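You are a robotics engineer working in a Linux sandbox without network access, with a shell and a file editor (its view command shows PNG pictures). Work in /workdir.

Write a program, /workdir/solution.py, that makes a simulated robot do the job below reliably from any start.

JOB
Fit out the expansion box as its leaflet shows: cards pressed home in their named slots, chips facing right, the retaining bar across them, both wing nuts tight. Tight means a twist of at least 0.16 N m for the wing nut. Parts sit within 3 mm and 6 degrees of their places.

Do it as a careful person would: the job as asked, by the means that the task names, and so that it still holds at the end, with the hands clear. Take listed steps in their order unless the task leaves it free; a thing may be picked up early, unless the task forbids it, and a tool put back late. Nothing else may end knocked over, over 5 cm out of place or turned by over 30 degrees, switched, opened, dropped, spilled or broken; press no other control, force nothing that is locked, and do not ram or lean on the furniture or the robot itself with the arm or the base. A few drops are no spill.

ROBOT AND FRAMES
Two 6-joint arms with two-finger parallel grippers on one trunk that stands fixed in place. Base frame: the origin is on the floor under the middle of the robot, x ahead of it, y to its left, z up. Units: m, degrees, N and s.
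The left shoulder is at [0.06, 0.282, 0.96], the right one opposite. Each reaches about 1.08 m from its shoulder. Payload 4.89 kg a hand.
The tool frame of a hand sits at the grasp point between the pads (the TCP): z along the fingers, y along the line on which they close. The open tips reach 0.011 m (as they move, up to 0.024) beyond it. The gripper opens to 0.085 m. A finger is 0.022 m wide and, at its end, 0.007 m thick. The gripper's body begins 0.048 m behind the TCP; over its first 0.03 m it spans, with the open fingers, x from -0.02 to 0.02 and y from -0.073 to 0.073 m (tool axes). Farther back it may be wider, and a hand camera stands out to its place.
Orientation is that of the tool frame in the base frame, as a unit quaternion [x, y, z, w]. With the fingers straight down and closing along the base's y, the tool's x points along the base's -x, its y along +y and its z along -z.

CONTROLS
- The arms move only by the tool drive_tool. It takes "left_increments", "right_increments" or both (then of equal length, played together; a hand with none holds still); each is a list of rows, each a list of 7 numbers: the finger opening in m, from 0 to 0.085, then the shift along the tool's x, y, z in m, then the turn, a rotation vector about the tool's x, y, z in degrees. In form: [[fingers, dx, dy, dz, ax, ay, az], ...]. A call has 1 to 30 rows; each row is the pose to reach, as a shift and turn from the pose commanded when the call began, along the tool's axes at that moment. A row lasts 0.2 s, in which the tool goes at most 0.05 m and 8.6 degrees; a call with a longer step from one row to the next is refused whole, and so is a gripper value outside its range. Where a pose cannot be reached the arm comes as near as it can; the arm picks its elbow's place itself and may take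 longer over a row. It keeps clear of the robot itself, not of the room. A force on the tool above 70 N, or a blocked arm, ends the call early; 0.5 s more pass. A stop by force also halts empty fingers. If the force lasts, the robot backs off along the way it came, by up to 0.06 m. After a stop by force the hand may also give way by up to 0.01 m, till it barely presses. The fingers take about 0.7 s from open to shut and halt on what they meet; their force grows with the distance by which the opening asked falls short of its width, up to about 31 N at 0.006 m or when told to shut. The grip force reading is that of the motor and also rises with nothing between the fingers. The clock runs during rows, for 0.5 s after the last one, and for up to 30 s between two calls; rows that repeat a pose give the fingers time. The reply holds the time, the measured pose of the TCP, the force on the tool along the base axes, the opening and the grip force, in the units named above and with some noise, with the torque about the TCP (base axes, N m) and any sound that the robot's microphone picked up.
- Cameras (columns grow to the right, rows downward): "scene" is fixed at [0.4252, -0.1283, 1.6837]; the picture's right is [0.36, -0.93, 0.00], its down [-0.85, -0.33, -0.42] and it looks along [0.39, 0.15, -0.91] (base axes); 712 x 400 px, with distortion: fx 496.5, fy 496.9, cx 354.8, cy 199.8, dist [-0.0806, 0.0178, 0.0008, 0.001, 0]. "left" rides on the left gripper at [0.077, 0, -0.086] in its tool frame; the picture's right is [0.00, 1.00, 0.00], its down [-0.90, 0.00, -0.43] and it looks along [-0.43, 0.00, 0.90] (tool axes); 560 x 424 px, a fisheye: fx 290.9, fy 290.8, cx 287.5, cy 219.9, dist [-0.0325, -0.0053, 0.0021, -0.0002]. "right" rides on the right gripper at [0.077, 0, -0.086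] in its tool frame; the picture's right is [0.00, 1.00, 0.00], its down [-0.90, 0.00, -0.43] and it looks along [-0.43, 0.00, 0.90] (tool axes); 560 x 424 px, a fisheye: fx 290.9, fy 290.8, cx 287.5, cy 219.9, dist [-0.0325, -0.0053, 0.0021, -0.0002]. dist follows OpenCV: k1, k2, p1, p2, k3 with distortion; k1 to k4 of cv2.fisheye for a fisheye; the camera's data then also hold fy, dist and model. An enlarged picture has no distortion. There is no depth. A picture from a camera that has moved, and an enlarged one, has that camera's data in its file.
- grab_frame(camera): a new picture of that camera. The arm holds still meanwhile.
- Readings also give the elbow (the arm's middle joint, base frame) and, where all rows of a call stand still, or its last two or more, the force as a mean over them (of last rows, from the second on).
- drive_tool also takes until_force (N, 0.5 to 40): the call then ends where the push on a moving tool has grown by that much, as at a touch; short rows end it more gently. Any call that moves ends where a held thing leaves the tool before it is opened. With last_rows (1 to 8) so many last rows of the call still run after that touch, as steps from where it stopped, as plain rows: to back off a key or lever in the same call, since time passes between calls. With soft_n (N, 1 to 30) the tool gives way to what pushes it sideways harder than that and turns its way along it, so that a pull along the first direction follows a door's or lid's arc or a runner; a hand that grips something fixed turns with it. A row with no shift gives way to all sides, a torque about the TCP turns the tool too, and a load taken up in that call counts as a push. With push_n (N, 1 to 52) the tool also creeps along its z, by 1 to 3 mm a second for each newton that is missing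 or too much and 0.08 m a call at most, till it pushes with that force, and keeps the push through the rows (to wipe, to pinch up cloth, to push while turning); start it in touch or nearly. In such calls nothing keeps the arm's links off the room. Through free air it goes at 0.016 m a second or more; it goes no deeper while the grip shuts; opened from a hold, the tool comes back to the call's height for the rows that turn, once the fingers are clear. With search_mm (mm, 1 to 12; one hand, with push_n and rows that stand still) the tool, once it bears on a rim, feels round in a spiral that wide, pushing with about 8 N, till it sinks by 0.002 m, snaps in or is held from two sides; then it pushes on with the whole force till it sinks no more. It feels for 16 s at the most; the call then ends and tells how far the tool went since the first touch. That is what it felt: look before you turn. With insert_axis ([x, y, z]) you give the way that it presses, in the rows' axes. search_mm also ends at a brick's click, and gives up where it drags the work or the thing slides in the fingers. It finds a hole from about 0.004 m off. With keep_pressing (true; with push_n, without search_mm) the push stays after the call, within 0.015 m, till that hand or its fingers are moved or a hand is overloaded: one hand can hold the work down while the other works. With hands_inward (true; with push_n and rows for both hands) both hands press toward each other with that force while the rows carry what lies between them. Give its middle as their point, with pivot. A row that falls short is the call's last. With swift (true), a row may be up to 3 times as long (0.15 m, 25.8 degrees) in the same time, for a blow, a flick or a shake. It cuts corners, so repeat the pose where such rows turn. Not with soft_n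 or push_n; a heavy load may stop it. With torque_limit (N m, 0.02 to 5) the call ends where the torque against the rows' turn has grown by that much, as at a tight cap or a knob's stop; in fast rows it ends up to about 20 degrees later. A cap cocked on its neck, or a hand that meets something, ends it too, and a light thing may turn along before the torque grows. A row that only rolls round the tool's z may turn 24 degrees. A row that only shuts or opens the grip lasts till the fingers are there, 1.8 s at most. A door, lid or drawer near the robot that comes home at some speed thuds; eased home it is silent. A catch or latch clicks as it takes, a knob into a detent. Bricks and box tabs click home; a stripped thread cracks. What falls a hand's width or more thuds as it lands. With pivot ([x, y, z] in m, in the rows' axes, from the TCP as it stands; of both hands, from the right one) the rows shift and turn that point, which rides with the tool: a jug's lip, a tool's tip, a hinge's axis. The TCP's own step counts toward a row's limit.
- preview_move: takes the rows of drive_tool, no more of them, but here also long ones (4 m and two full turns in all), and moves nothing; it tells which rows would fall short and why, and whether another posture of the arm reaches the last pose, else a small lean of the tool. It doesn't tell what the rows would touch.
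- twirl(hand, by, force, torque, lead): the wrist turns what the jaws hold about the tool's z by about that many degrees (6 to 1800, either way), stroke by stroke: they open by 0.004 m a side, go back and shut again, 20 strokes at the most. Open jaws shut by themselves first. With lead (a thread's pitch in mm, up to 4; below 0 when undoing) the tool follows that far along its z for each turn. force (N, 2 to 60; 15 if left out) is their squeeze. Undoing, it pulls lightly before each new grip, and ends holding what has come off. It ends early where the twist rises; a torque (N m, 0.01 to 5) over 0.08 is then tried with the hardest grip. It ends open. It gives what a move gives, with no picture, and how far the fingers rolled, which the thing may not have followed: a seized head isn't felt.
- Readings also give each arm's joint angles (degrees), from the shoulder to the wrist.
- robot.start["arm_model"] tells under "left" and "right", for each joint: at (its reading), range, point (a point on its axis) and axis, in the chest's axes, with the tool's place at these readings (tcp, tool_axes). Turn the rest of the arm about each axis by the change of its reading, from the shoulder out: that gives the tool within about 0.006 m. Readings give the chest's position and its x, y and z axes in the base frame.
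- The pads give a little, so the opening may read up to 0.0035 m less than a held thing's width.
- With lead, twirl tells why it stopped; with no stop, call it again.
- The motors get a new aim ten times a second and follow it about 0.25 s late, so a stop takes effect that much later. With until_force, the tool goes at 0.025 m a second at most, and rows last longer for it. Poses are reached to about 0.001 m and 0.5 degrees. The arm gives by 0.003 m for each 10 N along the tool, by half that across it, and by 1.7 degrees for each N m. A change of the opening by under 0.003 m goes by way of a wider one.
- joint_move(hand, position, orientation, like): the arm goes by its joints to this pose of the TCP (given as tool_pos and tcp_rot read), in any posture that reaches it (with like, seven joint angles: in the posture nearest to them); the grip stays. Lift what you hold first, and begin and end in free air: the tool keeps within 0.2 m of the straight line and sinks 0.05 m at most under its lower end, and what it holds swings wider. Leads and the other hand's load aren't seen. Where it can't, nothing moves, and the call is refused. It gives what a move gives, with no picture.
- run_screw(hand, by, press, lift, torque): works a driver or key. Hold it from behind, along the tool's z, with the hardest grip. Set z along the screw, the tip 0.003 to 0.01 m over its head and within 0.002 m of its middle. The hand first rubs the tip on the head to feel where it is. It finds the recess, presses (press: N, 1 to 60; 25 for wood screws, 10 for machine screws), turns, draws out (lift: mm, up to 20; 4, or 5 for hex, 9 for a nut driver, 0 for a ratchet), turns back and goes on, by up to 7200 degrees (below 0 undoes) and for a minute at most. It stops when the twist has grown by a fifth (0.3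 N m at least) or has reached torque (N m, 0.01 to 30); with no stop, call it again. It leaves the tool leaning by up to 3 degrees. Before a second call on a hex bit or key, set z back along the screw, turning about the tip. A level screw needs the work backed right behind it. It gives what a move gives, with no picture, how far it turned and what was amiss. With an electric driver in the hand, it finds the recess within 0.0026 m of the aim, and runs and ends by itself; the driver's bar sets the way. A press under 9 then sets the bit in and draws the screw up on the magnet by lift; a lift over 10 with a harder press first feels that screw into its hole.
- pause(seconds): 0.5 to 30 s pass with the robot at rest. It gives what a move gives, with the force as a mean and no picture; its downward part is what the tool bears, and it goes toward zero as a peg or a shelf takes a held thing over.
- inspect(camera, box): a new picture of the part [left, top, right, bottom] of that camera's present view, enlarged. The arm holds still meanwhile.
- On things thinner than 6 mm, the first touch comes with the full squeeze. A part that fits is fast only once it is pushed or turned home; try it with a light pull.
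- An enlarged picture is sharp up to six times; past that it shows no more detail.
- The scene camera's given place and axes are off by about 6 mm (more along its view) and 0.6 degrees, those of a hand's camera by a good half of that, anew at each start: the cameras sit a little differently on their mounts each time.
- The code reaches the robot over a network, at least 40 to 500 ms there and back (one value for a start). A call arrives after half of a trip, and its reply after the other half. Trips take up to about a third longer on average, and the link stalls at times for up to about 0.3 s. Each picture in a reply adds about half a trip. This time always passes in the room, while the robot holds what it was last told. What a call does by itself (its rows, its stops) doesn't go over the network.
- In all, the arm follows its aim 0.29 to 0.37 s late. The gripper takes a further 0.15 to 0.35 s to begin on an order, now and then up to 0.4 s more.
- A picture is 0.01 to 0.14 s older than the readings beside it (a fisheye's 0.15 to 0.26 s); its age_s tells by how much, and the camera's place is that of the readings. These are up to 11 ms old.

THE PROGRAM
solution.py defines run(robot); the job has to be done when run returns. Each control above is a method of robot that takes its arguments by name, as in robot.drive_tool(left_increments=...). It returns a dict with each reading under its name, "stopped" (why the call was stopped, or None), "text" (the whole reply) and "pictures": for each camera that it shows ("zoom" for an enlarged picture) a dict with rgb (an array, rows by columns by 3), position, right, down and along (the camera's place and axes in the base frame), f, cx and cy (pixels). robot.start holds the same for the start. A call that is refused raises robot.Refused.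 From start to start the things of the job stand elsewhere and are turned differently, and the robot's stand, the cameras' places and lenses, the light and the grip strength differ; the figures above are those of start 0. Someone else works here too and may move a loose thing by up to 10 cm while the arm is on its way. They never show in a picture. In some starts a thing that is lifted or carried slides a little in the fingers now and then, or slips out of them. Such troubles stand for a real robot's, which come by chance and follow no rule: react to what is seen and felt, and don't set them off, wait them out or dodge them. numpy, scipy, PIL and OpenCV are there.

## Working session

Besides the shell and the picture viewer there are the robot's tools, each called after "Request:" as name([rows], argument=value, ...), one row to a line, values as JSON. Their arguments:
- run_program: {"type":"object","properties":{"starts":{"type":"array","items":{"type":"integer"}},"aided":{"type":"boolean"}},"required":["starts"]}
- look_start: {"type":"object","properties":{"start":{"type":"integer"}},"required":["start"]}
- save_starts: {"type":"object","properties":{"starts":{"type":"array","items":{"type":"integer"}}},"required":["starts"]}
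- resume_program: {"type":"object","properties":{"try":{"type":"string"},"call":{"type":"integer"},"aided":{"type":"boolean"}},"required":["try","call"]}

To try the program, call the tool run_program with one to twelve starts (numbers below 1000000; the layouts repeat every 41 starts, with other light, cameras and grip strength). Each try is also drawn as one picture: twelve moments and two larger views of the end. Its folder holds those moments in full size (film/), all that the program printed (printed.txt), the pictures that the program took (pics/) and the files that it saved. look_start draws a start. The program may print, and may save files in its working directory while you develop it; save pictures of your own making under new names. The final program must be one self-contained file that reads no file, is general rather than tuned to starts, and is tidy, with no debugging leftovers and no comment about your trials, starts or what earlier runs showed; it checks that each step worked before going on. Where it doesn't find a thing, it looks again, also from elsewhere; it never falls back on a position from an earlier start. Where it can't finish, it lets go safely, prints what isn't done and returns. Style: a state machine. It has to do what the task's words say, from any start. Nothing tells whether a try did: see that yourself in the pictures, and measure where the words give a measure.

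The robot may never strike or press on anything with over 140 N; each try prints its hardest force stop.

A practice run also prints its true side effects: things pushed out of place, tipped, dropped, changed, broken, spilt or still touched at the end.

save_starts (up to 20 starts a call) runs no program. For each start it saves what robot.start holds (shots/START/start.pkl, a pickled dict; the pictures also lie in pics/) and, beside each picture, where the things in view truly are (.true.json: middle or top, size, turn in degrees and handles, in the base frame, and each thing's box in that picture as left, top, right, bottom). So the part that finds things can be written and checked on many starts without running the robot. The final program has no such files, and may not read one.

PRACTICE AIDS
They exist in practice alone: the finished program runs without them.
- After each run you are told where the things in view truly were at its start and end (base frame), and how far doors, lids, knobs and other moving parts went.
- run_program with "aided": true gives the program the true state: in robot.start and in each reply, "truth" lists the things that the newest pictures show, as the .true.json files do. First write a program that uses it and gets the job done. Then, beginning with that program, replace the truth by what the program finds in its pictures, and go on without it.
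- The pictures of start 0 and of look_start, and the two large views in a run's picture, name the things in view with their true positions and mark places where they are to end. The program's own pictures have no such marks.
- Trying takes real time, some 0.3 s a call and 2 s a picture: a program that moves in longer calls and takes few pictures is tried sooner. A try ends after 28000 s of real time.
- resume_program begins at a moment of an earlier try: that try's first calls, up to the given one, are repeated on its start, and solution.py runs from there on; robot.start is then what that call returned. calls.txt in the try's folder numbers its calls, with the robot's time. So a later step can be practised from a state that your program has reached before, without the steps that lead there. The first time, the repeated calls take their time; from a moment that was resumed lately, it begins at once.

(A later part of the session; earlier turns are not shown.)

```bash
cd /workdir/dev; cat src/j_job.py
```

```text
# -------------------------------------------------------------------------------------- the job

TIGHT = 0.24            # N m, measured at rest; the job asks for 0.16
WING_PLAY = 28.0        # how far the wings lag behind the fingers that push them
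NUDGES = [(0, 0), (0, 0), (0, 1), (0, -1), (1, 0), (-1, 0)]    # ways to shift the aim after so many misses
GATE = 0.15             # from the box's middle to a point just beyond its end
IN_PLACE = 0.0028
TRIES = 16


class Job(Planner):
    """The state machine. Each state is a method that returns the next one, or None at the end."""

    def __init__(self, robot):
        super().__init__(robot)
        self.first_views = [View(arm, arm.lens) for arm in self.arms]
        self.tries = 0
        self.intent = None      # the grasp to which a hand is on its way

    def run(self):
        state = self.find_box
        while state:
            try:
                state = state()
            except Trouble as trouble:
                print(trouble)
                state = self.recover

    def find_box(self):
        sightings = sorted((option for view in self.first_views for option in hunt_box(view)[:1]),
                           key=RANK)
        points = [place[:3, 3] for _, place in sightings] + [0.75 * direction(yaw) for yaw in (0, 40, -40)]
        self.arm = self.nearest_arm(points[0])
        self.park(self.arm.partner)
        for point in points:
            self.box = self.box_near(np.r_[point[:2], TABLE_HEIGHT + RIM])
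            if self.box is not None:
                return self.survey
        raise Trouble("the box is not to be found")

    def survey(self):
        self.park(self.arm.partner)
        views = self.leaflet_views(self.arm, 0.55 - 0.04 * (self.tries % 3))
        self.fence_off(views)
        for arm in (self.arm, self.arm.partner):
            if norm(self.box[:3, 3] - arm.shoulder) < 1.0:
                self.calibrate(arm)
        self.fence_off(views)
        return self.take_stock

    def take_stock(self):
        """Finds all parts before any is moved, so that the hands know what is in their way."""
        for part in self.parts:
            if part.origin is None or part.lost is not None:
                self.find(part)
        return self.find_part

    def find(self, part):
        part.pose = self.search(part)
        if part.pose is None:
            part.lost = self.search_points(part)[0] if part.lost is None else part.lost
            return
        part.lost = None
        if part.origin is None:
            part.origin = part.pose
            if len(part.shape.stand) and abs(part.pose[2, 3] - self.table - part.shape.rest) < 0.003:
                self.stands.append((part.pose, part.shape.stand))

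    def doubt(self, reason):
        """The part is to be looked for anew, and so are the loose parts close to it."""
        point = put(self.part.pose, self.part.shape.middle)
        for other in self.parts:
            if not other.seated and other.pose is not None and norm(put(other.pose, other.shape.middle) - point) < 0.05:
                other.lost = put(other.pose, other.shape.middle)
        self.part.pose = None
        return Trouble(f"the {self.part.name} {reason}")

    def next_part(self):
        self.part.seated, self.part.done, self.tries = True, True, 0
        print(f"the {self.part.name} is in place")
        left = [part for part in self.parts if not part.done]
        if left and left[0].shape is NUT:       # the far stud first, while the way along the bar is free
            left.sort(key=lambda nut, store=self.search_points(left[0])[0]: -norm(put(self.box, nut.seat[:3, 3]) - store))
        self.part = left[0] if left else None
        return self.find_part if left else self.finish

    def find_part(self):
        part = self.part
        if part.pose is None:
            self.find(part)
        if part.pose is None:
            self.tries += 2
            raise Trouble(f"the {part.name} is not to be found")
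        return self.next_part if part.shape is not NUT and self.offset() <= IN_PLACE else self.pick

    def take(self, arm, grasp, place):
        """From a little way off, slides the fingers round a part that has this pose, and grips it."""
        part, tool, start = self.part, place @ grasp.tool, arm.aim
        part.failed.append(grasp)
        arm.settle(backed(tool, APPROACH - 0.01), UP * tip_depth(grasp.opening))
        arrived = arm.feel((APPROACH - 0.01) * tool[:3, 2])
        if not arrived and put(inv(tool), arm.tool[:3, 3])[2] > -0.003:
            arm.move(backed(arm.tool, 0.001), rest=1)
            arrived = True
        if arrived:
            arm.grip(0)
        leeway = grasp.width - 0.005 if part.shape is NUT and not grasp.firm else 0.003 if grasp.width > 0.007 else 0.005
        if not arrived or abs(arm.width - grasp.width) > leeway:
            arm.grip(grasp.opening)
            arm.move(backed(arm.aim, APPROACH), start, step=0.015)
            return False
        if grasp.firm:
            part.failed.pop()
        arm.load, arm.grasp, arm.held, arm.slipped, self.intent = part, grasp, inv(grasp.tool), False, None
        return True

    def pick(self):
        part = self.part
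        _, arm, grasp = self.choose_grasp(part, part.pose)
        if grasp is None:
            return self.shove
        self.intent = grasp
        self.travel(self.calibrate(arm), backed(part.pose @ grasp.tool, APPROACH), grasp.opening)
        seen = self.measure(arm, part, part.pose, sliding(part.pose, 0.0035, 6 if part.shape is NUT else 2))
        if seen is None:
            raise self.doubt("is not where it was")
        if not self.take(arm, grasp, seen):
            raise self.doubt("was not gripped")
        part.pose = seen
        if part.shape is CARD and grasp.firm and self.offset() < 0.015 and part.misses % 3:
            return self.press_card
        if part.shape is NUT and grasp.firm and self.offset() < 0.015:
            return self.try_thread
        arm.shift(UP * 0.024, step=0.008, rest=0)
        arm.shift(UP * (part.shape.lift - 0.024), step=0.025, rest=0)
        return self.carry

    def shove(self):
        """Pushes a part that no hand can grasp a little way with the shut fingers."""
        part = self.part
        choice = self.choose_shove(part) if len(part.shoved) < 5 else None
        if choice is None:
            self.tries += 2
            raise self.doubt("lies where no hand can get at it")
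        arm, start, shift, after = choice
        part.shoved.append(shift / norm(shift))
        self.travel(self.calibrate(arm), shifted(start, UP * 0.02), 0)
        arm.settle(shifted(start, UP * 0.02), UP * tip_depth(0))
        if not arm.feel(-UP * 0.02, force=2.5, step=0.002):
            arm.move(shifted(arm.tool, UP * 0.0005))
        if arm.tool[2, 3] < start[2, 3] + 0.003:
            arm.feel(shift)
            arm.shift(-0.004 * part.shoved[-1])
            part.pose = after
        arm.shift(UP * 0.04, step=0.015)
        raise self.doubt("had to be pushed free")

    def put_down(self):
        """Puts a nut on the table to take it anew, for this hand cannot set it on as it holds it."""
        arm, nut = self.arm, self.part
        self.tries += 1
        if self.tries > TRIES:
            return self.give_up
        arm.come_to_rest()
        seen = self.measure(arm, nut, arm.tool @ arm.held, (0.008, 0.004, 0.008, 12, 12, 12))
        if seen is not None:
            arm.held = inv(arm.tool) @ seen
        self.travel(arm, shifted(self.choose_spot(arm) @ inv(arm.held), UP * 0.02))
        arm.feel(-UP * 0.024, force=2.5, step=0.002)
        nut.go_missing(self.let_go(arm))
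        return self.find_part

    def hand_over(self):
        """The other hand takes the part, for this one cannot set it in as it holds it."""
        giver, taker, part = self.arm, self.arm.partner, self.part
        self.tries += 1
        if self.tries > TRIES:
            return self.give_up
        place, grasp = self.choose_meeting(giver)
        self.intent = grasp
        self.park(taker)
        self.travel(giver, place @ inv(giver.held))
        self.travel(taker, backed(place @ grasp.tool, 2 * APPROACH), grasp.opening)
        if self.measure_offered(giver) > 0.005:
            return self.hand_over
        if not self.take(taker, grasp, giver.tool @ giver.held):
            raise Trouble(f"the {taker.name} hand did not get hold of the {part.name}")
        giver.load, self.arm = None, taker
        giver.grip(giver.grasp.opening)
        giver.move(backed(giver.aim, 2 * APPROACH), step=0.015, rest=0)
        self.park(giver)
        return self.carry

    def carry(self):
        """Brings the part to just over its place, measuring both the box and the part as it is held."""
        arm, part = self.arm, self.part
        ease, seat = self.best_seat(arm, part, arm.hold(), self.obstacles())
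        if ease == -np.inf:
            return self.put_down if part.shape is NUT else self.hand_over
        self.park(arm.partner)
        nudge = np.multiply(NUDGES[part.misses % len(NUDGES)], 0.0009)
        seat = pose((*nudge, 0)) @ inv(self.box) @ seat
        if part.shape is not NUT or not self.follow_bar(arm, seat):
            over = shifted(self.box @ seat @ inv(arm.held), UP * (part.shape.entry + 0.02))
            self.travel(arm, self.raised(arm, over, arm.width, arm.cargo()))
        if not self.measure_box(arm):
            raise Trouble("the box has moved")
        for _ in range(4):
            steady = self.measure_held(arm) < 0.0012
            tool = shifted(self.box @ seat @ inv(arm.held), UP * (part.shape.entry + 0.005))
            nose = put(arm.held, UP * part.shape.solids[:, 0, 2].min())
            near = norm(put(tool, nose) - put(arm.tool, nose)) < 0.003
            if not near:
                arm.move(shifted(tool, UP * (arm.aim[2, 3] - tool[2, 3])), tool, step=0.015, rest=1)
            arm.settle(tool, nose)
            if near and steady:
                break
        return {CARD: self.press_card, BAR: self.lower_bar, NUT: self.start_nut}[part.shape]

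    def follow_bar(self, arm, seat):
        """Brings a nut in from the nearer end of the box and low along the bar, not across the open tub.
        Returns whether the arm can go that way."""
        x, y, _ = put(inv(self.box), (arm.aim @ arm.held)[:3, 3])
        first = x if abs(x) < GATE and abs(y) < 0.02 else np.copysign(GATE, x)
        way = [self.box @ pose((along, 0, NUT.entry + 0.005)) @ seat for along in np.linspace(first - seat[0, 3], 0, 9)]
        if self.ease(arm, way @ inv(arm.held), arm.width, self.obstacles()) == -np.inf:
            return False
        self.travel(arm, self.raised(arm, way[0] @ inv(arm.held), arm.width, arm.cargo()))
        self.measure_held(arm)
        arm.move(way[0] @ inv(arm.held), way[-1] @ inv(arm.held), step=0.012)
        return True

    def height_left(self):
        """How far the held part still is above its place."""
        return (self.arm.tool @ self.arm.held - self.box @ self.part.seat)[2, 3]

    def missed(self, reason):
        self.part.misses += 1
        return Trouble(f"the {self.part.name} {reason}")

    def let_go(self, arm, extra=0.008):
        arm.load, place = None, arm.tool @ arm.held
        arm.grip(arm.width + extra)
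        arm.shift(UP * 0.04, step=0.015)
        return place

    def press_card(self):
        arm, card = self.arm, self.part
        arm.heard = ""
        arm.feel(UP * (0.013 - self.height_left()), force=10)
        if self.height_left() > 0.03:
            raise self.missed("missed its guides")
        for force in (12, 12 + 4 * min(card.misses, 3)):
            arm.shift(-UP * (self.height_left() + 0.012), step=0.003, rest=1, until_force=force)
            if arm.heard:
                break
        card.pose = self.let_go(arm)
        return self.check_seat

    def lower_bar(self):
        arm, bar = self.arm, self.part
        arm.feel(UP * (0.001 - self.height_left()), step=0.003)
        arm.shift(UP * 0.001, rest=1)
        self.measure_held(arm)
        ends = put(arm.tool @ arm.held, [(x, 0, 0) for x in POST_X])[:, 2] - self.table - BAR_HOME
        if ends.max() > BAR.entry - 0.004:
            raise self.missed("missed a stud")
        bar.pose = self.let_go(arm)
        return self.check_seat

    def offset(self):
        """How far any corner of the part, as last seen, is from where it belongs."""
        part = self.part
        points = corners(part.shape.solids[:2])
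        return min(norm(put(part.pose, points) - put(self.box @ part.seat @ level((0, 0, 0), yaw), points), axis=1).max()
                   for yaw in part.shape.turns)

    def check_seat(self):
        seen = self.seen_in_box(self.arm, self.part, 0.008)
        if seen is None:
            self.part.go_missing(self.part.pose)
        else:
            self.part.pose = seen
        if seen is None or self.offset() > IN_PLACE:
            raise self.missed("does not sit in its place")
        return self.next_part

    def start_nut(self):
        """Sets the nut on its stud and turns it onto the thread."""
        arm = self.arm
        arm.shift(-UP * 0.012, step=0.002, rest=0, until_force=2.5)
        arm.shift(-UP * 0.0012, rest=1)
        axis = (arm.tool @ arm.held)[:3, 3]
        arm.move(*(turned(arm.aim, axis, UP * yaw) for yaw in np.linspace(0, NUT.sweep[-1], 13)[1:]))
        return self.try_thread

    def try_thread(self):
        """Makes sure with a light pull that the nut has taken its thread, and only then lets go."""
        arm, nut = self.arm, self.part
        arm.shift(UP * 0.004, step=0.002, rest=3)
        if arm.force[2] > -1.5:
            raise self.missed("did not take its thread")
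        arm.shift(-UP * 0.003, rest=1)
        nut.pose = self.let_go(arm)
        nut.seated = True
        return self.run_nut_down

    def run_nut_down(self):
        """Pushes the wings round, half a turn at a stroke, until the nut bears and then is tight."""
        nut = self.part
        point = put(self.box, nut.seat[:3, 3]) + UP * 0.003
        options = [option for arm in self.arms for option in self.spinners(arm, point)]
        if not options:
            raise Trouble(f"no hand reaches the {nut.name}")
        arm = self.calibrate(max(options, key=RANK)[1])
        self.look_at(arm, point, 0.18)
        self.measure_box(arm)
        point = put(self.box, nut.seat[:3, 3]) + UP * 0.003
        seen = self.measure(arm, nut, level(point, heading(nut.pose[:3, 0])), (0.0015, 0.0015, 0.005, 0, 0, 90))
        if seen is None or norm((seen[:3, 3] - point)[:2]) > 0.003:
            nut.go_missing(nut.pose)
            raise Trouble(f"the {nut.name} is not on its stud")
        nut.pose = seen
        middle = max(self.spinners(arm, point), key=RANK)[2]
        wings = heading(middle[:3, 0]) - heading(seen[:3, 0])
        roll = (wings + STROKE) % 180 - STROKE
        target = middle @ level((0, 0, 0), roll)
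        self.travel(arm, shifted(target, UP * 0.03), AROUND)
        arm.settle(shifted(target, UP * 0.03), UP * tip_depth(STRADDLE))
        if not arm.feel(-UP * 0.03):
            raise Trouble(f"the fingers met the {nut.name}")
        for _ in range(20):
            arm.grip(STRADDLE)
            if arm.width > STRADDLE + 0.004:
                raise Trouble(f"the fingers are askew on the {nut.name}")
            tight = arm.roll(STROKE - roll, torque_limit=0.12) and self.tighten(arm)
            arm.grip(AROUND)
            if tight:
                arm.shift(UP * 0.04)
                return self.next_part
            reached = turn_of(inv(middle) @ arm.aim)[2]
            roll = (reached - WING_PLAY + STROKE + 2) % 180 - STROKE - 2
            arm.roll(roll - reached, middle @ level((0, 0, 0), roll))
        raise Trouble(f"the {nut.name} does not come tight")

    def twist(self, arm):
        """The twist that the fingers put on the nut, once it has come to rest."""
        readings = []
        for seconds in (1.5, 0.5, 0.5, 0.5, 0.5):
            arm.wait(seconds)
            readings.append(-arm.moment @ arm.tool[:3, 2])
            if np.mean(readings) < TIGHT - 0.04:
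                break
        return np.mean(readings)

    def tighten(self, arm):
        """Turns on in small steps while the nut bears. Returns whether it is tight."""
        for attempt in range(12):
            twist = self.twist(arm)
            if twist >= TIGHT:
                print(f"the {self.part.name} is tight at {twist:.2f} N m")
                return True
            step = np.clip((TIGHT - twist) * 80, 4, 12)
            if twist < 0.05 and attempt > 2 or arm.posture(arm.aim).roll + step > ROLL_RANGE:
                break
            arm.drive([arm.aim @ level((0, 0, 0), step * share) for share in (0.25, 0.5, 0.75, 1)])
        return False

    def recover(self):
        self.tries += 1
        if self.tries > TRIES + 6:
            return None
        for arm in self.arms:
            arm.wait()
            if arm.load and arm.has_lost_hold():
                arm.load.go_missing(arm.tool @ arm.held)
                arm.load = None
                arm.grip(0.02)
            if arm.trail and self.intent:
                self.part.failed += [self.intent] * 4
            arm.back_off()
        self.intent = None
        if self.tries > TRIES or self.part is None:
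            return self.give_up
        if self.box is None:
            return self.find_box
        if not any(arm.calibrated for arm in self.arms):
            return self.survey
        if self.arm.load:
            return self.carry
        if self.part.seated:
            return self.run_nut_down
        return self.take_stock

    def give_up(self):
        """Puts down what is still in a hand: where it came from, or else on a free spot close by."""
        for arm in self.arms:
            if arm.load:
                self.park(arm.partner)
                back, low = arm.load.origin @ inv(arm.held), self.obstacles()
                if not arm.grasp.firm or self.ease(arm, [back], arm.width, low) == -np.inf:
                    middle = put(arm.aim @ arm.held, arm.load.shape.middle)
                    spot = min(self.free_spots(low), key=lambda point: norm(point - middle), default=middle)
                    back = shifted(arm.aim, spot - middle)
                back = self.raised(arm, back, arm.width, arm.cargo())
                self.travel(arm, self.within_reach(arm, back, LEAST_SLACK, 0.012))
                arm.feel(-UP * (put(arm.aim, arm.cargo())[:, 2].min() - self.table + 0.005))
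                self.let_go(arm)
        return self.finish

    def finish(self):
        for arm in self.arms:
            self.park(arm)


def run(robot):
    job = Job(robot)
    job.run()
    left = [part.name for part in job.parts if not part.done]
    print("not done: " + ", ".join(left) if left else "the expansion box is fitted out")
```

```bash
cd /workdir/dev; cat src/d_arm.py src/g_moves.py
```

```text
# ------------------------------------------------------------------------------- arm and camera

class Trouble(Exception):
    """A step did not work out; the state machine looks again and repeats it."""


class Arm:
    """One arm with its gripper and camera. aim is the pose last commanded, tool the one measured."""

    def __init__(self, robot, name):
        self.robot, self.name, self.side = robot, name, SIDES[name]
        self.shoulder = SHOULDER * (1, -self.side, 1)
        self.partner = None     # the other arm
        self.lens = robot.start["pictures"][name]
        self.mount, self.balance, self.calibrated = CAMERA_MOUNT, np.float32([0.92, 0.965, 1.125]), False
        self.heard = ""
        self.note(robot.start)
        self.aim, self.opening, self.still = self.tool, min(self.width, WIDE_OPEN), True
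        self.trail = []         # the way back, after a move that was barred
        self.load = None        # the part in the fingers
        self.grasp = None       # how it was taken
        self.held = None        # its pose in the tool's frame
        self.slipped = False    # there was a sign that it has left the fingers

    def note(self, reply):
        self.tool = pose(reply[f"{self.name}_tool_pos"])
        self.tool[:3, :3] = Rotation.from_quat(reply[f"{self.name}_tcp_rot"]).as_matrix()
        self.width = reply[f"{self.name}_grip_width"]
        self.force = np.array(reply.get(f"{self.name}_mean force", reply[f"{self.name}_contact_force"]))
        self.moment = np.array(reply[f"{self.name}_moment"])
        self.heard += " ".join(line for line in reply["text"].splitlines() if line.startswith("heard"))

    def posture(self, tool):
        return posture(self.side, tool)

    def cargo(self):
        """Points on what the hand holds, in the tool's frame."""
        return put(self.held, self.load.shape.points) if self.load else NO_POINTS

    def hold(self):
        """The grasp as it has turned out."""
        return replace(self.grasp, tool=inv(self.held))

    def has_lost_hold(self):
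        """Shut fingers are enough to tell, unless they held a mere board."""
        return self.width < 0.001 and (self.slipped or self.grasp.width > 0.007)

    def drive(self, tools, **options):
        """Runs through poses, one to a row. Returns whether a touch or a twist ended it early."""
        while tools:
            steps = [inv(self.aim) @ tool for tool in tools[:30]]
            steps = list(itertools.takewhile(lambda step: norm(turn_of(step)) < 170, steps))
            rows = [[float(v) for v in (self.opening, *step[:3, 3], *turn_of(step))] for step in steps]
            reply = self.robot.drive_tool(**{f"{self.name}_increments": rows}, **options)
            self.note(reply)
            way, tools = [self.aim, *tools[:len(rows)]], tools[len(rows):]
            self.aim, self.still = way[-1], False
            miss = inv(self.aim) @ self.tool
            short = "short by" in reply["text"] and (norm(miss[:3, 3]) > 0.004 or norm(turn_of(miss)) > 2.5)
            if reply["stopped"] or short:
                self.aim = self.tool
            self.slipped = "held thing left" in str(reply["stopped"])
            if self.load and (self.slipped or self.has_lost_hold()):
                raise Trouble(f"the {self.load.name} slipped out of the {self.name} hand")
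            if reply["stopped"] and options:
                return True
            if reply["stopped"] or short:
                self.trail = way[np.argmin([norm(tool - self.tool) for tool in way])::-1][:4]
                raise Trouble(f"the {self.name} arm: {reply['stopped'] or 'a move fell short'}")
        return False

    def move(self, *goals, step=0.04, rest=2, **options):
        """Goes straight from pose to pose, then stands still for some rows."""
        tools = [self.aim]
        for goal in goals:
            start = tools[-1]
            change = inv(start) @ goal
            count = int(np.ceil(max(norm(change[:3, 3]) / step, norm(turn_of(change)) / 8) - 1e-6))
            tools += [between(start, goal, (k + 1) / count) for k in range(count)]
        return self.drive(tools[1:] + [goals[-1]] * rest, **options)

    def back_off(self):
        trail, self.trail = self.trail, []
        if trail:
            self.move(*trail, step=0.02)

    def shift(self, shift, **options):
        return self.move(shifted(self.aim, shift), **options)

    def feel(self, shift, force=4.0, step=0.004):
        """Moves by a shift unless something bars the way; a passing jolt does not count."""
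        goal = shifted(self.aim, shift)
        for _ in range(5):
            before = self.tool[:3, 3]
            if not self.move(goal, step=step, rest=0, until_force=force):
                return True
            if (self.tool[:3, 3] - before) @ shift < 0.001 * norm(shift):
                break
        return False

    def roll(self, angle, goal=None, **options):
        """Turns about the tool's z, by any angle, and ends at a goal close to that if there is one."""
        angles = np.linspace(0, angle, int(abs(angle) / 18) + 2)[1:]
        tools = [self.aim @ level((0, 0, 0), part) for part in angles]
        if goal is not None:
            tools += [between(tools[-1], goal, 0.5), goal]
        return self.drive(tools, **options)

    def come_to_rest(self):
        """Waits in free air until the tool stands still."""
        if not self.still:
            for _ in range(4):
                before = self.tool
                self.wait()
                if norm((self.tool - before)[:3, 3]) < 0.0005:
                    break
            self.aim, self.still = self.tool, True

    def settle(self, goal, point):
        """Brings the measured pose to a goal, judged at a point of the tool's frame."""
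        for _ in range(4):
            self.come_to_rest()
            error = put(goal, point) - put(self.tool, point)
            if norm(error[:2]) < 0.0004 and abs(error[2]) < 0.001 and norm(turn_of(goal @ inv(self.tool))) < 0.5:
                return
            self.move(goal, rest=1)

    def grip(self, opening):
        self.opening = opening
        self.drive([self.aim])

    def wait(self, seconds=0.5):
        self.note(self.robot.pause(seconds=seconds))

    def whole_view(self):
        self.come_to_rest()
        return View(self, self.robot.grab_frame(camera=self.name)["pictures"][self.name])

    def view(self, points, margin=0.01):
        """An enlarged picture that takes in the points."""
        self.come_to_rest()
        local = put(inv(self.tool @ self.mount), points)
        pixels = project(self.lens, local)
        size = np.array(self.lens["rgb"].shape[1::-1])
        half = np.ptp(pixels, axis=0).max() / 2 + margin * self.lens["f"] / norm(local, axis=1).min()
        half = np.clip(half, 40, 190)
        middle = np.clip((pixels.min(0) + pixels.max(0)) / 2, half, size - half)
        box = [int(v) for v in (*(middle - half), *(middle + half))]
        return View(self, self.robot.inspect(camera=self.name, box=box)["pictures"]["zoom"])


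# -------------------------------------------------------------------------------- getting about

LEAST_SLACK = 0.008


class Workplace:
    """What stands where, and how the arms get about in it."""

    def __init__(self, robot):
        self.arms = [Arm(robot, name) for name in SIDES]
        self.arms[0].partner, self.arms[1].partner = self.arms[::-1]
        self.arm = self.arms[0]         # the one at work; the other is parked
        self.parts = parts_in_order()
        self.part = self.parts[0]       # the one whose turn it is
        self.box = None
        self.wall = None                # origin on the table's back edge, x to the right along it
        self.backdrop = []              # pose and solids of the leaflet and the wall
        self.stands = []                # pose and solids of the card holder and the bar's rest

    @property
    def table(self):
        return TABLE_HEIGHT if self.box is None else self.box[2, 3]

    def standing(self, but=None):
        """Pose and solids of the box, the stands and the parts that lie somewhere."""
        things = [] if self.box is None else [(self.box, BOX_SOLIDS), *self.stands]
        for part in self.parts:
            place = self.box @ part.seat if part.seated else part.pose
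            if place is not None and part is not but and all(arm.load is not part for arm in self.arms):
                things.append((place, part.shape.solids))
        return things

    def obstacles(self, but=None):
        return np.vstack([put(place, shell(solids)) for place, solids in [*self.standing(but), (self.box, TUB_SOLIDS)]])

    def room(self, arm, tool, opening, cargo=NO_POINTS):
        """How far hand, cargo (points in the tool's frame), wrist and forearm are from the leaflet and the wall."""
        return min(gap_to(self.backdrop, put(tool, np.vstack([hand_points(opening), cargo])), 0.05),
                   gap_to(self.backdrop, arm.posture(tool).links, 0.05 + LINK_RADIUS) - LINK_RADIUS)

    def raised(self, arm, tool, opening, cargo=NO_POINTS):
        """The pose, lifted until wrist, hand and cargo pass over everything low."""
        top = max([place[2, 3] + (solids * place[2, :3]).max(1).sum(1).max() for place, solids in self.standing()],
                  default=self.table + 0.3)
        top += 0.012 + 0.01 * bool(len(cargo)) + 0.03 * any(part.lost is not None for part in self.parts)
        lowest = min(put(tool, np.vstack([hand_points(opening), cargo]))[:, 2].min(),
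                     arm.posture(tool).links[:, 2].min() - LINK_RADIUS)
        return shifted(tool, UP * max(0, top - lowest))

    def within_reach(self, arm, tool, slack=0.03, room=0.035, cargo=NO_POINTS):
        """The pose, moved from or toward the shoulder until the arm can take it, clear of the backdrop."""
        step = 0.008 * direction(heading(tool[:3, 3] - arm.shoulder))
        for _ in range(70):
            if not arm.posture(tool).folded:
                break
            tool = shifted(tool, step)
        for _ in range(70):
            if arm.posture(tool).slack >= slack and self.room(arm, tool, arm.opening, cargo) >= room \
                    or arm.posture(shifted(tool, -step)).folded:
                break
            tool = shifted(tool, -step)
        return tool

    def travel(self, arm, goal, opening=None):
        """Up, across and down to a pose; the wrist turns the way that keeps it within its range."""
        cargo = arm.cargo()
        wide = max(arm.width, opening or 0)
        start, end = self.raised(arm, arm.aim, wide, cargo), self.raised(arm, goal, wide, cargo)
        before, after = arm.posture(start), arm.posture(end)
        yaw = (after.swing - after.roll) - (before.swing - before.roll)
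        unwound = end @ level((0, 0, 0), yaw)
        way = []
        for share in np.linspace(0, 1, int(max(norm(end[:3, 3] - start[:3, 3]) / 0.035, abs(yaw) / 7.5)) + 2):
            tool = self.raised(arm, between(start, unwound, share) @ level((0, 0, 0), -share * yaw), wide, cargo)
            way.append(self.within_reach(arm, tool, cargo=cargo))
        start, end = (self.within_reach(arm, tool, LEAST_SLACK / 2, 0) for tool in (start, end))
        if opening is not None:
            if norm(start - arm.aim) > 0.005:
                arm.move(start, rest=0)
            arm.opening = opening
        arm.move(start, *way, end, goal)

    def park(self, arm):
        """Out of the other arm's way, with the camera on the box."""
        middle = np.array([1.0, 0, 0]) if self.box is None else self.box[:3, 3]
        points = [arm.shoulder + 0.44 * direction(swing * arm.side) + 0.16 * UP for swing in range(0, 121, 15)]
        point = next(point for point in points if norm((point - middle)[:2]) > 0.42
                     and arm.side * (heading(point) - heading(middle)) > 25)
        place = tool_pose(point, heading(middle - point), 25)
        if norm(place - arm.aim) > 0.03:
            self.travel(arm, place, None if arm.load else WIDE_OPEN)

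    def use(self, arm):
        if arm is not self.arm:
            self.park(self.arm)
            self.arm = arm
        return arm

    def nearest_arm(self, point):
        return min(self.arms, key=lambda arm: norm(point - arm.shoulder) - 0.12 * (arm is self.arm))

    def look_at(self, arm, point, away, turn=0.0, lean=0, aside=0.0):
        """Aims a hand's camera at a point from so far away, as nearly as reach and room allow."""
        yaw = heading(point - arm.shoulder) + turn
        for lean in range(lean, lean - 45, -4):
            back = np.radians(lean + 18)
            eye = point + away * (np.cos(back) * UP - np.sin(back) * direction(yaw)) + aside * direction(yaw + 90)
            tool = tool_pose(eye, yaw, lean) @ pose(-CAMERA_MOUNT[:3, 3])
            if not arm.posture(tool).folded and (eye - arm.shoulder) @ direction(yaw) > 0.25:
                break
        self.travel(arm, self.within_reach(arm, self.raised(arm, tool, WIDE_OPEN, arm.cargo())),
                    None if arm.load else WIDE_OPEN)
```

```bash
cd /workdir/dev; cat src/h_looks.py src/z_dev.py
```

```text
# -------------------------------------------------------------------------------------- looking

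CALIBRATION_VIEWS = ((0.26, 0, 0), (0.25, 70, 0), (0.27, 45, 25), (0.27, -45, 25), (0.25, -70, 0), (0.2, 0, -12))
CASTS = np.float32([(1 + warmth, 1, 1 - warmth) for warmth in (0, 0.05, -0.05, 0.1, -0.1)])
BOX_RIM = corners([block(0.115, (-0.08, 0.063), RIM * np.ones(2))])


class Lookout(Workplace):
    """Finds and measures things with the hands' cameras."""

    def blockers(self, but=None):
        """Whatever may hide something from a camera, apart from the hands. The box comes first."""
        loads = [(arm.tool @ arm.held, arm.load.shape.solids) for arm in self.arms if arm.load and arm.load is not but]
        return [*self.standing(but), *self.backdrop, *loads]

    def box_near(self, point):
        """The box's pose, if a look at a point shows it under any of the colour casts that a camera may have."""
        arm = self.use(self.nearest_arm(point))
        self.look_at(arm, point, 0.5, lean=10)
        picture = arm.whole_view().lens
        options = [(*option, cast) for cast in CASTS for option in hunt_box(View(arm, picture, cast))]
        cost, place, cast = min(options, key=RANK, default=(1, None, 1))
        if cost < 0.48:
            arm.balance = arm.balance * cast
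            return place

    def leaflet_views(self, arm, away):
        """Three pictures side by side of what is behind the box, the middle one first."""
        point = self.box[:3, 3] + 0.12 * UP + 0.1 * direction(heading(self.box[:3, 3]))
        views = []
        for aside in (-0.06, 0, 0.06):
            self.look_at(arm, point, away, lean=30, aside=aside)
            views.append(arm.whole_view())
        return [views[1], views[0], views[2]]

    def fence_off(self, views):
        """Measures the leaflet and the wall, which is taken to begin at the table's back edge."""
        found = find_leaflet(views, self.box)
        if found is None:
            raise Trouble("the leaflet is not to be seen")
        leaflet, half, back, top = found
        board = (leaflet @ pose(turn=(-np.degrees(np.arctan2(back, top)), 0, 0)),
                 [block(half + 0.006, (-0.008, 0.03), (0, np.hypot(back, top) + 0.006))])
        self.wall = find_back_edge(views, leaflet, [board])
        if self.wall is None:
            self.wall = leaflet @ pose((0, back + 0.035, 0))
        self.backdrop = [board, (self.wall, [block(2, (0, 2), 1)])]

    def calibrate(self, arm):
        """Takes an arm into use; the first time, measures its camera's seat and colours on the box."""
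        self.use(arm)
        if not arm.calibrated:
            views = []
            for away, turn, lean in CALIBRATION_VIEWS:
                self.look_at(arm, put(self.box, UP * RIM), away, turn, lean)
                views.append(arm.view(put(self.box, BOX_RIM)))
            self.box = calibrate_camera(views, self.box, self.blockers()[1:])
            arm.balance, arm.calibrated = arm.balance * white_balance(views, self.box), True
        return arm

    def measure_box(self, arm):
        """Measures the box anew, from elsewhere if need be. Returns whether it still stands where it stood."""
        before, start = self.box, arm.aim
        for away in (None, 0.25, 0.4):
            if away:
                self.look_at(arm, put(self.box, UP * RIM), away)
            guesses = [place for _, place in hunt_box(arm.whole_view(), before)[:2]] if away else [self.box]
            for guess in guesses:
                guess = level((*guess[:2, 3], self.table), heading(guess[:3, 0]))
                place, share = locate([arm.view(put(guess, BOX_RIM))], BOX, guess, (0.006, 0.006, 0.0003, 0, 0, 2),
                                      self.blockers()[1:])
                if share > BOX.trust:
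                    self.box = place
                    if away:
                        self.travel(arm, start)
                    return norm((place - before)[:3, 3]) < 0.005
        raise Trouble("the box is not to be seen")

    def measure(self, arm, part, guess, spread, more_views=()):
        """The part's pose, if the camera shows it near a guess."""
        model = part.model if tilt(guess) < 15 else part.shape.loose
        view = arm.view(put(guess, part.shape.points), max(0.01, *spread[:3]))
        for views, trust in [([*more_views, view], 0.85)] * len(more_views) + [([view], 1)]:
            place, share = locate(views, model, guess, spread, self.blockers(part))
            if share > trust * model.trust:
                return place

    def side_views(self, points):
        """The parked hand's view of points near the box, set right by the box in the same picture."""
        if norm((points.mean(0) - self.box[:3, 3])) > 0.25:
            return []
        view = self.arm.partner.view(np.vstack([put(self.box, BOX_RIM), points]))
        place, share = locate([view], BOX, self.box, (0.012, 0.012, 0.012, 0.4, 0.4, 0.4), self.blockers()[1:])
        view.tool = self.box @ inv(place) @ view.tool
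        return [view] if share > BOX.trust else []

    def measure_held(self, arm, more_views=None):
        """Measures how the part sits in the fingers, and returns by how much that has changed.
        A card shows its tilt only to the other hand's camera."""
        part, before = arm.load, arm.cargo()
        arm.come_to_rest()
        if more_views is None:
            more_views = self.side_views(put(arm.tool, before)) if part.shape is not NUT else []
        guess = arm.tool @ arm.held
        play = part.shape.play if tilt(guess) < 15 else (0.006, 0.006, 0.006, 6, 6, 6)
        for wider in (1, 2.5):
            seen = self.measure(arm, part, guess, np.multiply(play, wider), more_views)
            if seen is not None:
                arm.held = inv(arm.tool) @ seen
                return np.abs(arm.cargo() - before).max()
        arm.slipped = True
        raise Trouble(f"the {part.name} is not to be seen in the {arm.name} hand")

    def measure_offered(self, giver):
        """The same for a part between both hands. Held by a small patch, it may have swung far about that."""
        part, before = giver.load, giver.cargo()
        others = [giver.partner] * giver.partner.calibrated
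        if not giver.grasp.firm:
            views = [arm.view(put(giver.tool, before), 0.04) for arm in (*others, giver)]
            hinge, fits = UP * (tip_depth(giver.width) - 0.004), []
            for angle in range(-72, 73, 12):
                guess = giver.tool @ turned(giver.held, hinge, (0, angle, 0))
                place, share = locate(views, part.shape.loose, guess, (0.006, 0.004, 0.006, 5, 7, 5), self.blockers(part))
                fits.append((share - 0.08 * bool(angle), place))
            share, place = max(fits, key=RANK)
            if share > part.shape.loose.trust:
                giver.held = inv(giver.tool) @ place
        self.measure_held(giver, [arm.view(put(giver.tool, giver.cargo())) for arm in others])
        return np.abs(giver.cargo() - before).max()

    def search_points(self, part):
        """Where to look for a part: where it went missing or its like were seen, then along the table."""
        near = [part.lost] + [p.origin[:3, 3] for p in self.parts[::-1] if p.shape is part.shape and p.origin is not None]
        along = self.wall[:3, 0] * (1 if part.shape is CARD else -1)
        points = [point for point in near if point is not None][:1]
        points += [self.box[:3, 3] + step * along for step in (0.27, 0, -0.27, 0.42, -0.42)]
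        return [np.r_[point[:2], self.table + 0.02] for point in points]

    def seen_in_box(self, arm, part, height):
        """The pose of a part, if it is in its place or within a height over it."""
        self.look_at(arm, put(self.box, part.seat[:3, 3]), 0.2)
        self.measure_box(arm)
        guess = shifted(self.box @ part.seat, UP * height / 2)
        if part.shape is NUT:
            return self.measure(arm, part, guess, (0.0015, 0.0015, height / 2, 6, 6, 90))
        views = [arm.view(put(guess, part.shape.points), 0.02)]
        if part.shape is BAR:
            self.look_across(arm, guess @ level((0, 0, 0), 90), 0.12, 0.23)
            spread = (height / 4, height / 4, height, 200 * height, 300 * height, 1)
            return self.measure(arm, part, guess, spread, views)
        views.append(self.face_view(arm, guess, 0.1))
        spread = (0.002, 0.001 + height / 6, 0.002 + height / 2, 250 * height, 1 + 60 * height, 1)
        return self.read_card(arm, part, guess, spread, views)

    def search(self, part):
        """Looks for a part from one place after another; any likely sight of it gets a closer look."""
        seat = put(self.box, part.seat[:3, 3])
        if part.lost is not None and norm((part.lost - seat)[:2]) < 0.03:
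            place = self.seen_in_box(self.calibrate(self.nearest_arm(seat)), part, part.shape.entry + 0.004)
            if place is not None:
                return place
        examined = []
        for point in self.search_points(part):
            arm = self.calibrate(self.nearest_arm(point))
            self.look_at(arm, point, 0.35)
            view = arm.view([point], 0.2)
            for sightings in (self.laid_out,) if part.lost is None else (self.fallen, self.laid_out):
                for examine, guess in sightings(view, part):
                    earlier = [spot for way, spot in examined if way == examine and norm(spot - guess[:3, 3]) < 0.02]
                    if self.is_free(part, guess) and len(earlier) < 1 + (part.lost is None):
                        examined.append((examine, guess[:3, 3]))
                        place = examine(self.calibrate(self.nearest_arm(guess[:3, 3])), part, guess)
                        if place is not None and self.is_free(part, place):
                            return place

    def is_free(self, part, place):
        """Whether a place is over the table and not that of another such part."""
        x, y, _ = put(inv(self.wall), place[:3, 3])
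        return abs(x) < 0.62 and -0.5 < y < 0 and all(
            norm((other.pose - place)[:3, 3]) > 0.012 for other in self.parts
            if other is not part and other.shape is part.shape and other.pose is not None)

    def laid_out(self, view, part):
        """Sightings of a part that stands as it is laid out: each a way to examine it and a guess of its pose."""
        screens = [(self.box, [block(0.115, (-0.08, 0.063), (0, STUD_TOP + 0.02))]), *self.backdrop]
        if part.shape is NUT:
            options, examine = hunt_specks(view, self.table, screens), self.examine_nut
        elif part.shape is BAR:
            options, examine = hunt_bar(view, part.model, self.table, screens), self.examine_bar
        else:
            options, examine = hunt_card(view, part.model, self.table, screens)[:2], self.examine_card
        return [(examine, guess) for cost, guess in options if cost < 0.55]

    def fallen(self, view, part):
        """Sightings of a part that may lie anyhow, and the spots beneath where it went missing."""
        points = self.clue(view, part).blobs(part.shape.area)[:5]
        points.sort(key=lambda point: norm((point - part.lost)[:2]))
        beneath = np.minimum(part.lost, (np.inf, np.inf, self.table + part.shape.radius / 2))
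        sightings = [(self.examine_fallen, pose(point)) for point in [*points[:3], beneath]]
        x, y, _ = put(inv(self.box), part.lost)
        if part.shape is NUT and abs(x) < 0.14 and abs(y) < 0.04:
            on_bar = [(self.examine_nut, self.box @ pose((along, 0, BAR_HOME)))
                      for along in (x, x - 0.03, x + 0.03) if abs(along) < 0.12]
            sightings = on_bar[:1] + sightings[:-1] + on_bar[1:] + sightings[-1:]
        return sightings

    def clue(self, view, part):
        things = [*self.standing(part), (self.box, TUB_SOLIDS), (self.box, [block(2, 2, (-0.1, 0))])]
        lookalikes = [(self.box, BOX_SOLIDS), *self.backdrop] + [(self.box, TUB_SOLIDS)] * (part.colour == GREEN)
        if part.colour == STEEL:
            lookalikes = [(place, np.add(solids, block(0.003, 0.003, 0.002))) for place, solids in [*things[:-1], *self.backdrop]
                          if solids is not HOLDER_SOLIDS and solids is not REST_SOLIDS]
        return Clue(view, part.colour, things, lookalikes)

    def examine_fallen(self, arm, part, guess):
        shape, views = part.shape, []
        points, margin = guess[None, :3, 3], shape.radius + 0.025
        for stations in (((0, 0), (0, 0.09), (0, -0.09)), ((-30, 0.04), (20, -0.04))):
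            for lean, aside in stations:
                self.look_at(arm, points.mean(0), 0.24, lean=lean, aside=aside)
                views.append(arm.view(points, margin))
            share, place = locate_loose([self.clue(view, part) for view in views], shape, points.mean(0),
                                        self.blockers(part), self.table)
            if share > shape.loose.trust:
                return place
            if share < (0.2 if shape is BAR else 0.35):
                break
            points, margin = put(place, corners(shape.solids)), 0.03

    def look_across(self, arm, place, aside, away):
        """Looks at a pose from so far along its x, on the arm's side of it if above 0."""
        toward = place[:3, 0] @ direction(heading(arm.shoulder - place[:3, 3]))
        self.look_at(arm, put(place, (np.copysign(1, toward) * aside - 0.06 * toward, 0, 0)), away)

    def face_view(self, arm, place, aside):
        """A view of an upright card from so far off its plane."""
        self.look_across(arm, place, aside, 0.2)
        return arm.view(put(place, corners(CARD_SOLIDS)), 0.02)

    def examine_card(self, arm, card, guess):
        view = self.face_view(arm, guess, 0.08)
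        options = [place for _, place in hunt_card(view, card.model, self.table, self.backdrop)]
        guess = next((place for place in options if norm((place - guess)[:3, 3]) < 0.04), guess)
        return self.read_card(arm, card, guess, (0.005, 0.006, 0.002, 3, 3, 4), [view])

    def read_card(self, arm, card, guess, spread, views):
        """The pose of an upright card, chips toward +x, or None. Adds views until it is clear where the chips are."""
        blockers = self.blockers(card)
        for aside in (None, -0.08, 0.14, -0.14):
            if aside:
                views.append(self.face_view(arm, guess, aside))
            place, share = locate(views, card.model, guess, spread, blockers)
            if share < card.model.trust:
                return None
            side = chip_side(views, place, blockers)
            if abs(side) > 0.5:
                return place @ level((0, 0, 0), 0 if side > 0 else 180)

    def examine_bar(self, arm, bar, guess):
        self.look_at(arm, guess[:3, 3], 0.25)
        views, blockers = [arm.view(put(guess, corners(BAR_SOLIDS)), 0.015)], self.blockers(bar)
        place, share = locate(views, bar.model, guess, (0.012, 0.006, 0.002, 1, 2, 3), blockers)
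        if share > 0.88 * bar.model.trust and bar_ends(views, bar.model, place, blockers) > 0.52:
            return place

    def examine_nut(self, arm, nut, guess):
        """The pose of an upright nut, or None. A second view tells how high it stands."""
        self.look_at(arm, guess[:3, 3], 0.22)
        views = [arm.view([guess[:3, 3]], 0.035)]
        guess = hunt_nut(views[0], nut.model, guess[:3, 3])[0][1]
        place, share = locate(views, nut.model, guess, (0.002, 0.002, 0.0005, 0, 0, 6))
        if share > nut.model.trust:
            self.look_at(arm, place[:3, 3], 0.22, aside=0.07 * arm.side)
            views.append(arm.view([place[:3, 3]], 0.035))
            place, share = locate(views, nut.model, place, (0.003, 0.003, 0.008, 0, 0, 3), self.blockers(nut))
        return place if share > nut.model.trust else Nonecat: src/z_dev.py: No such file or directory
```

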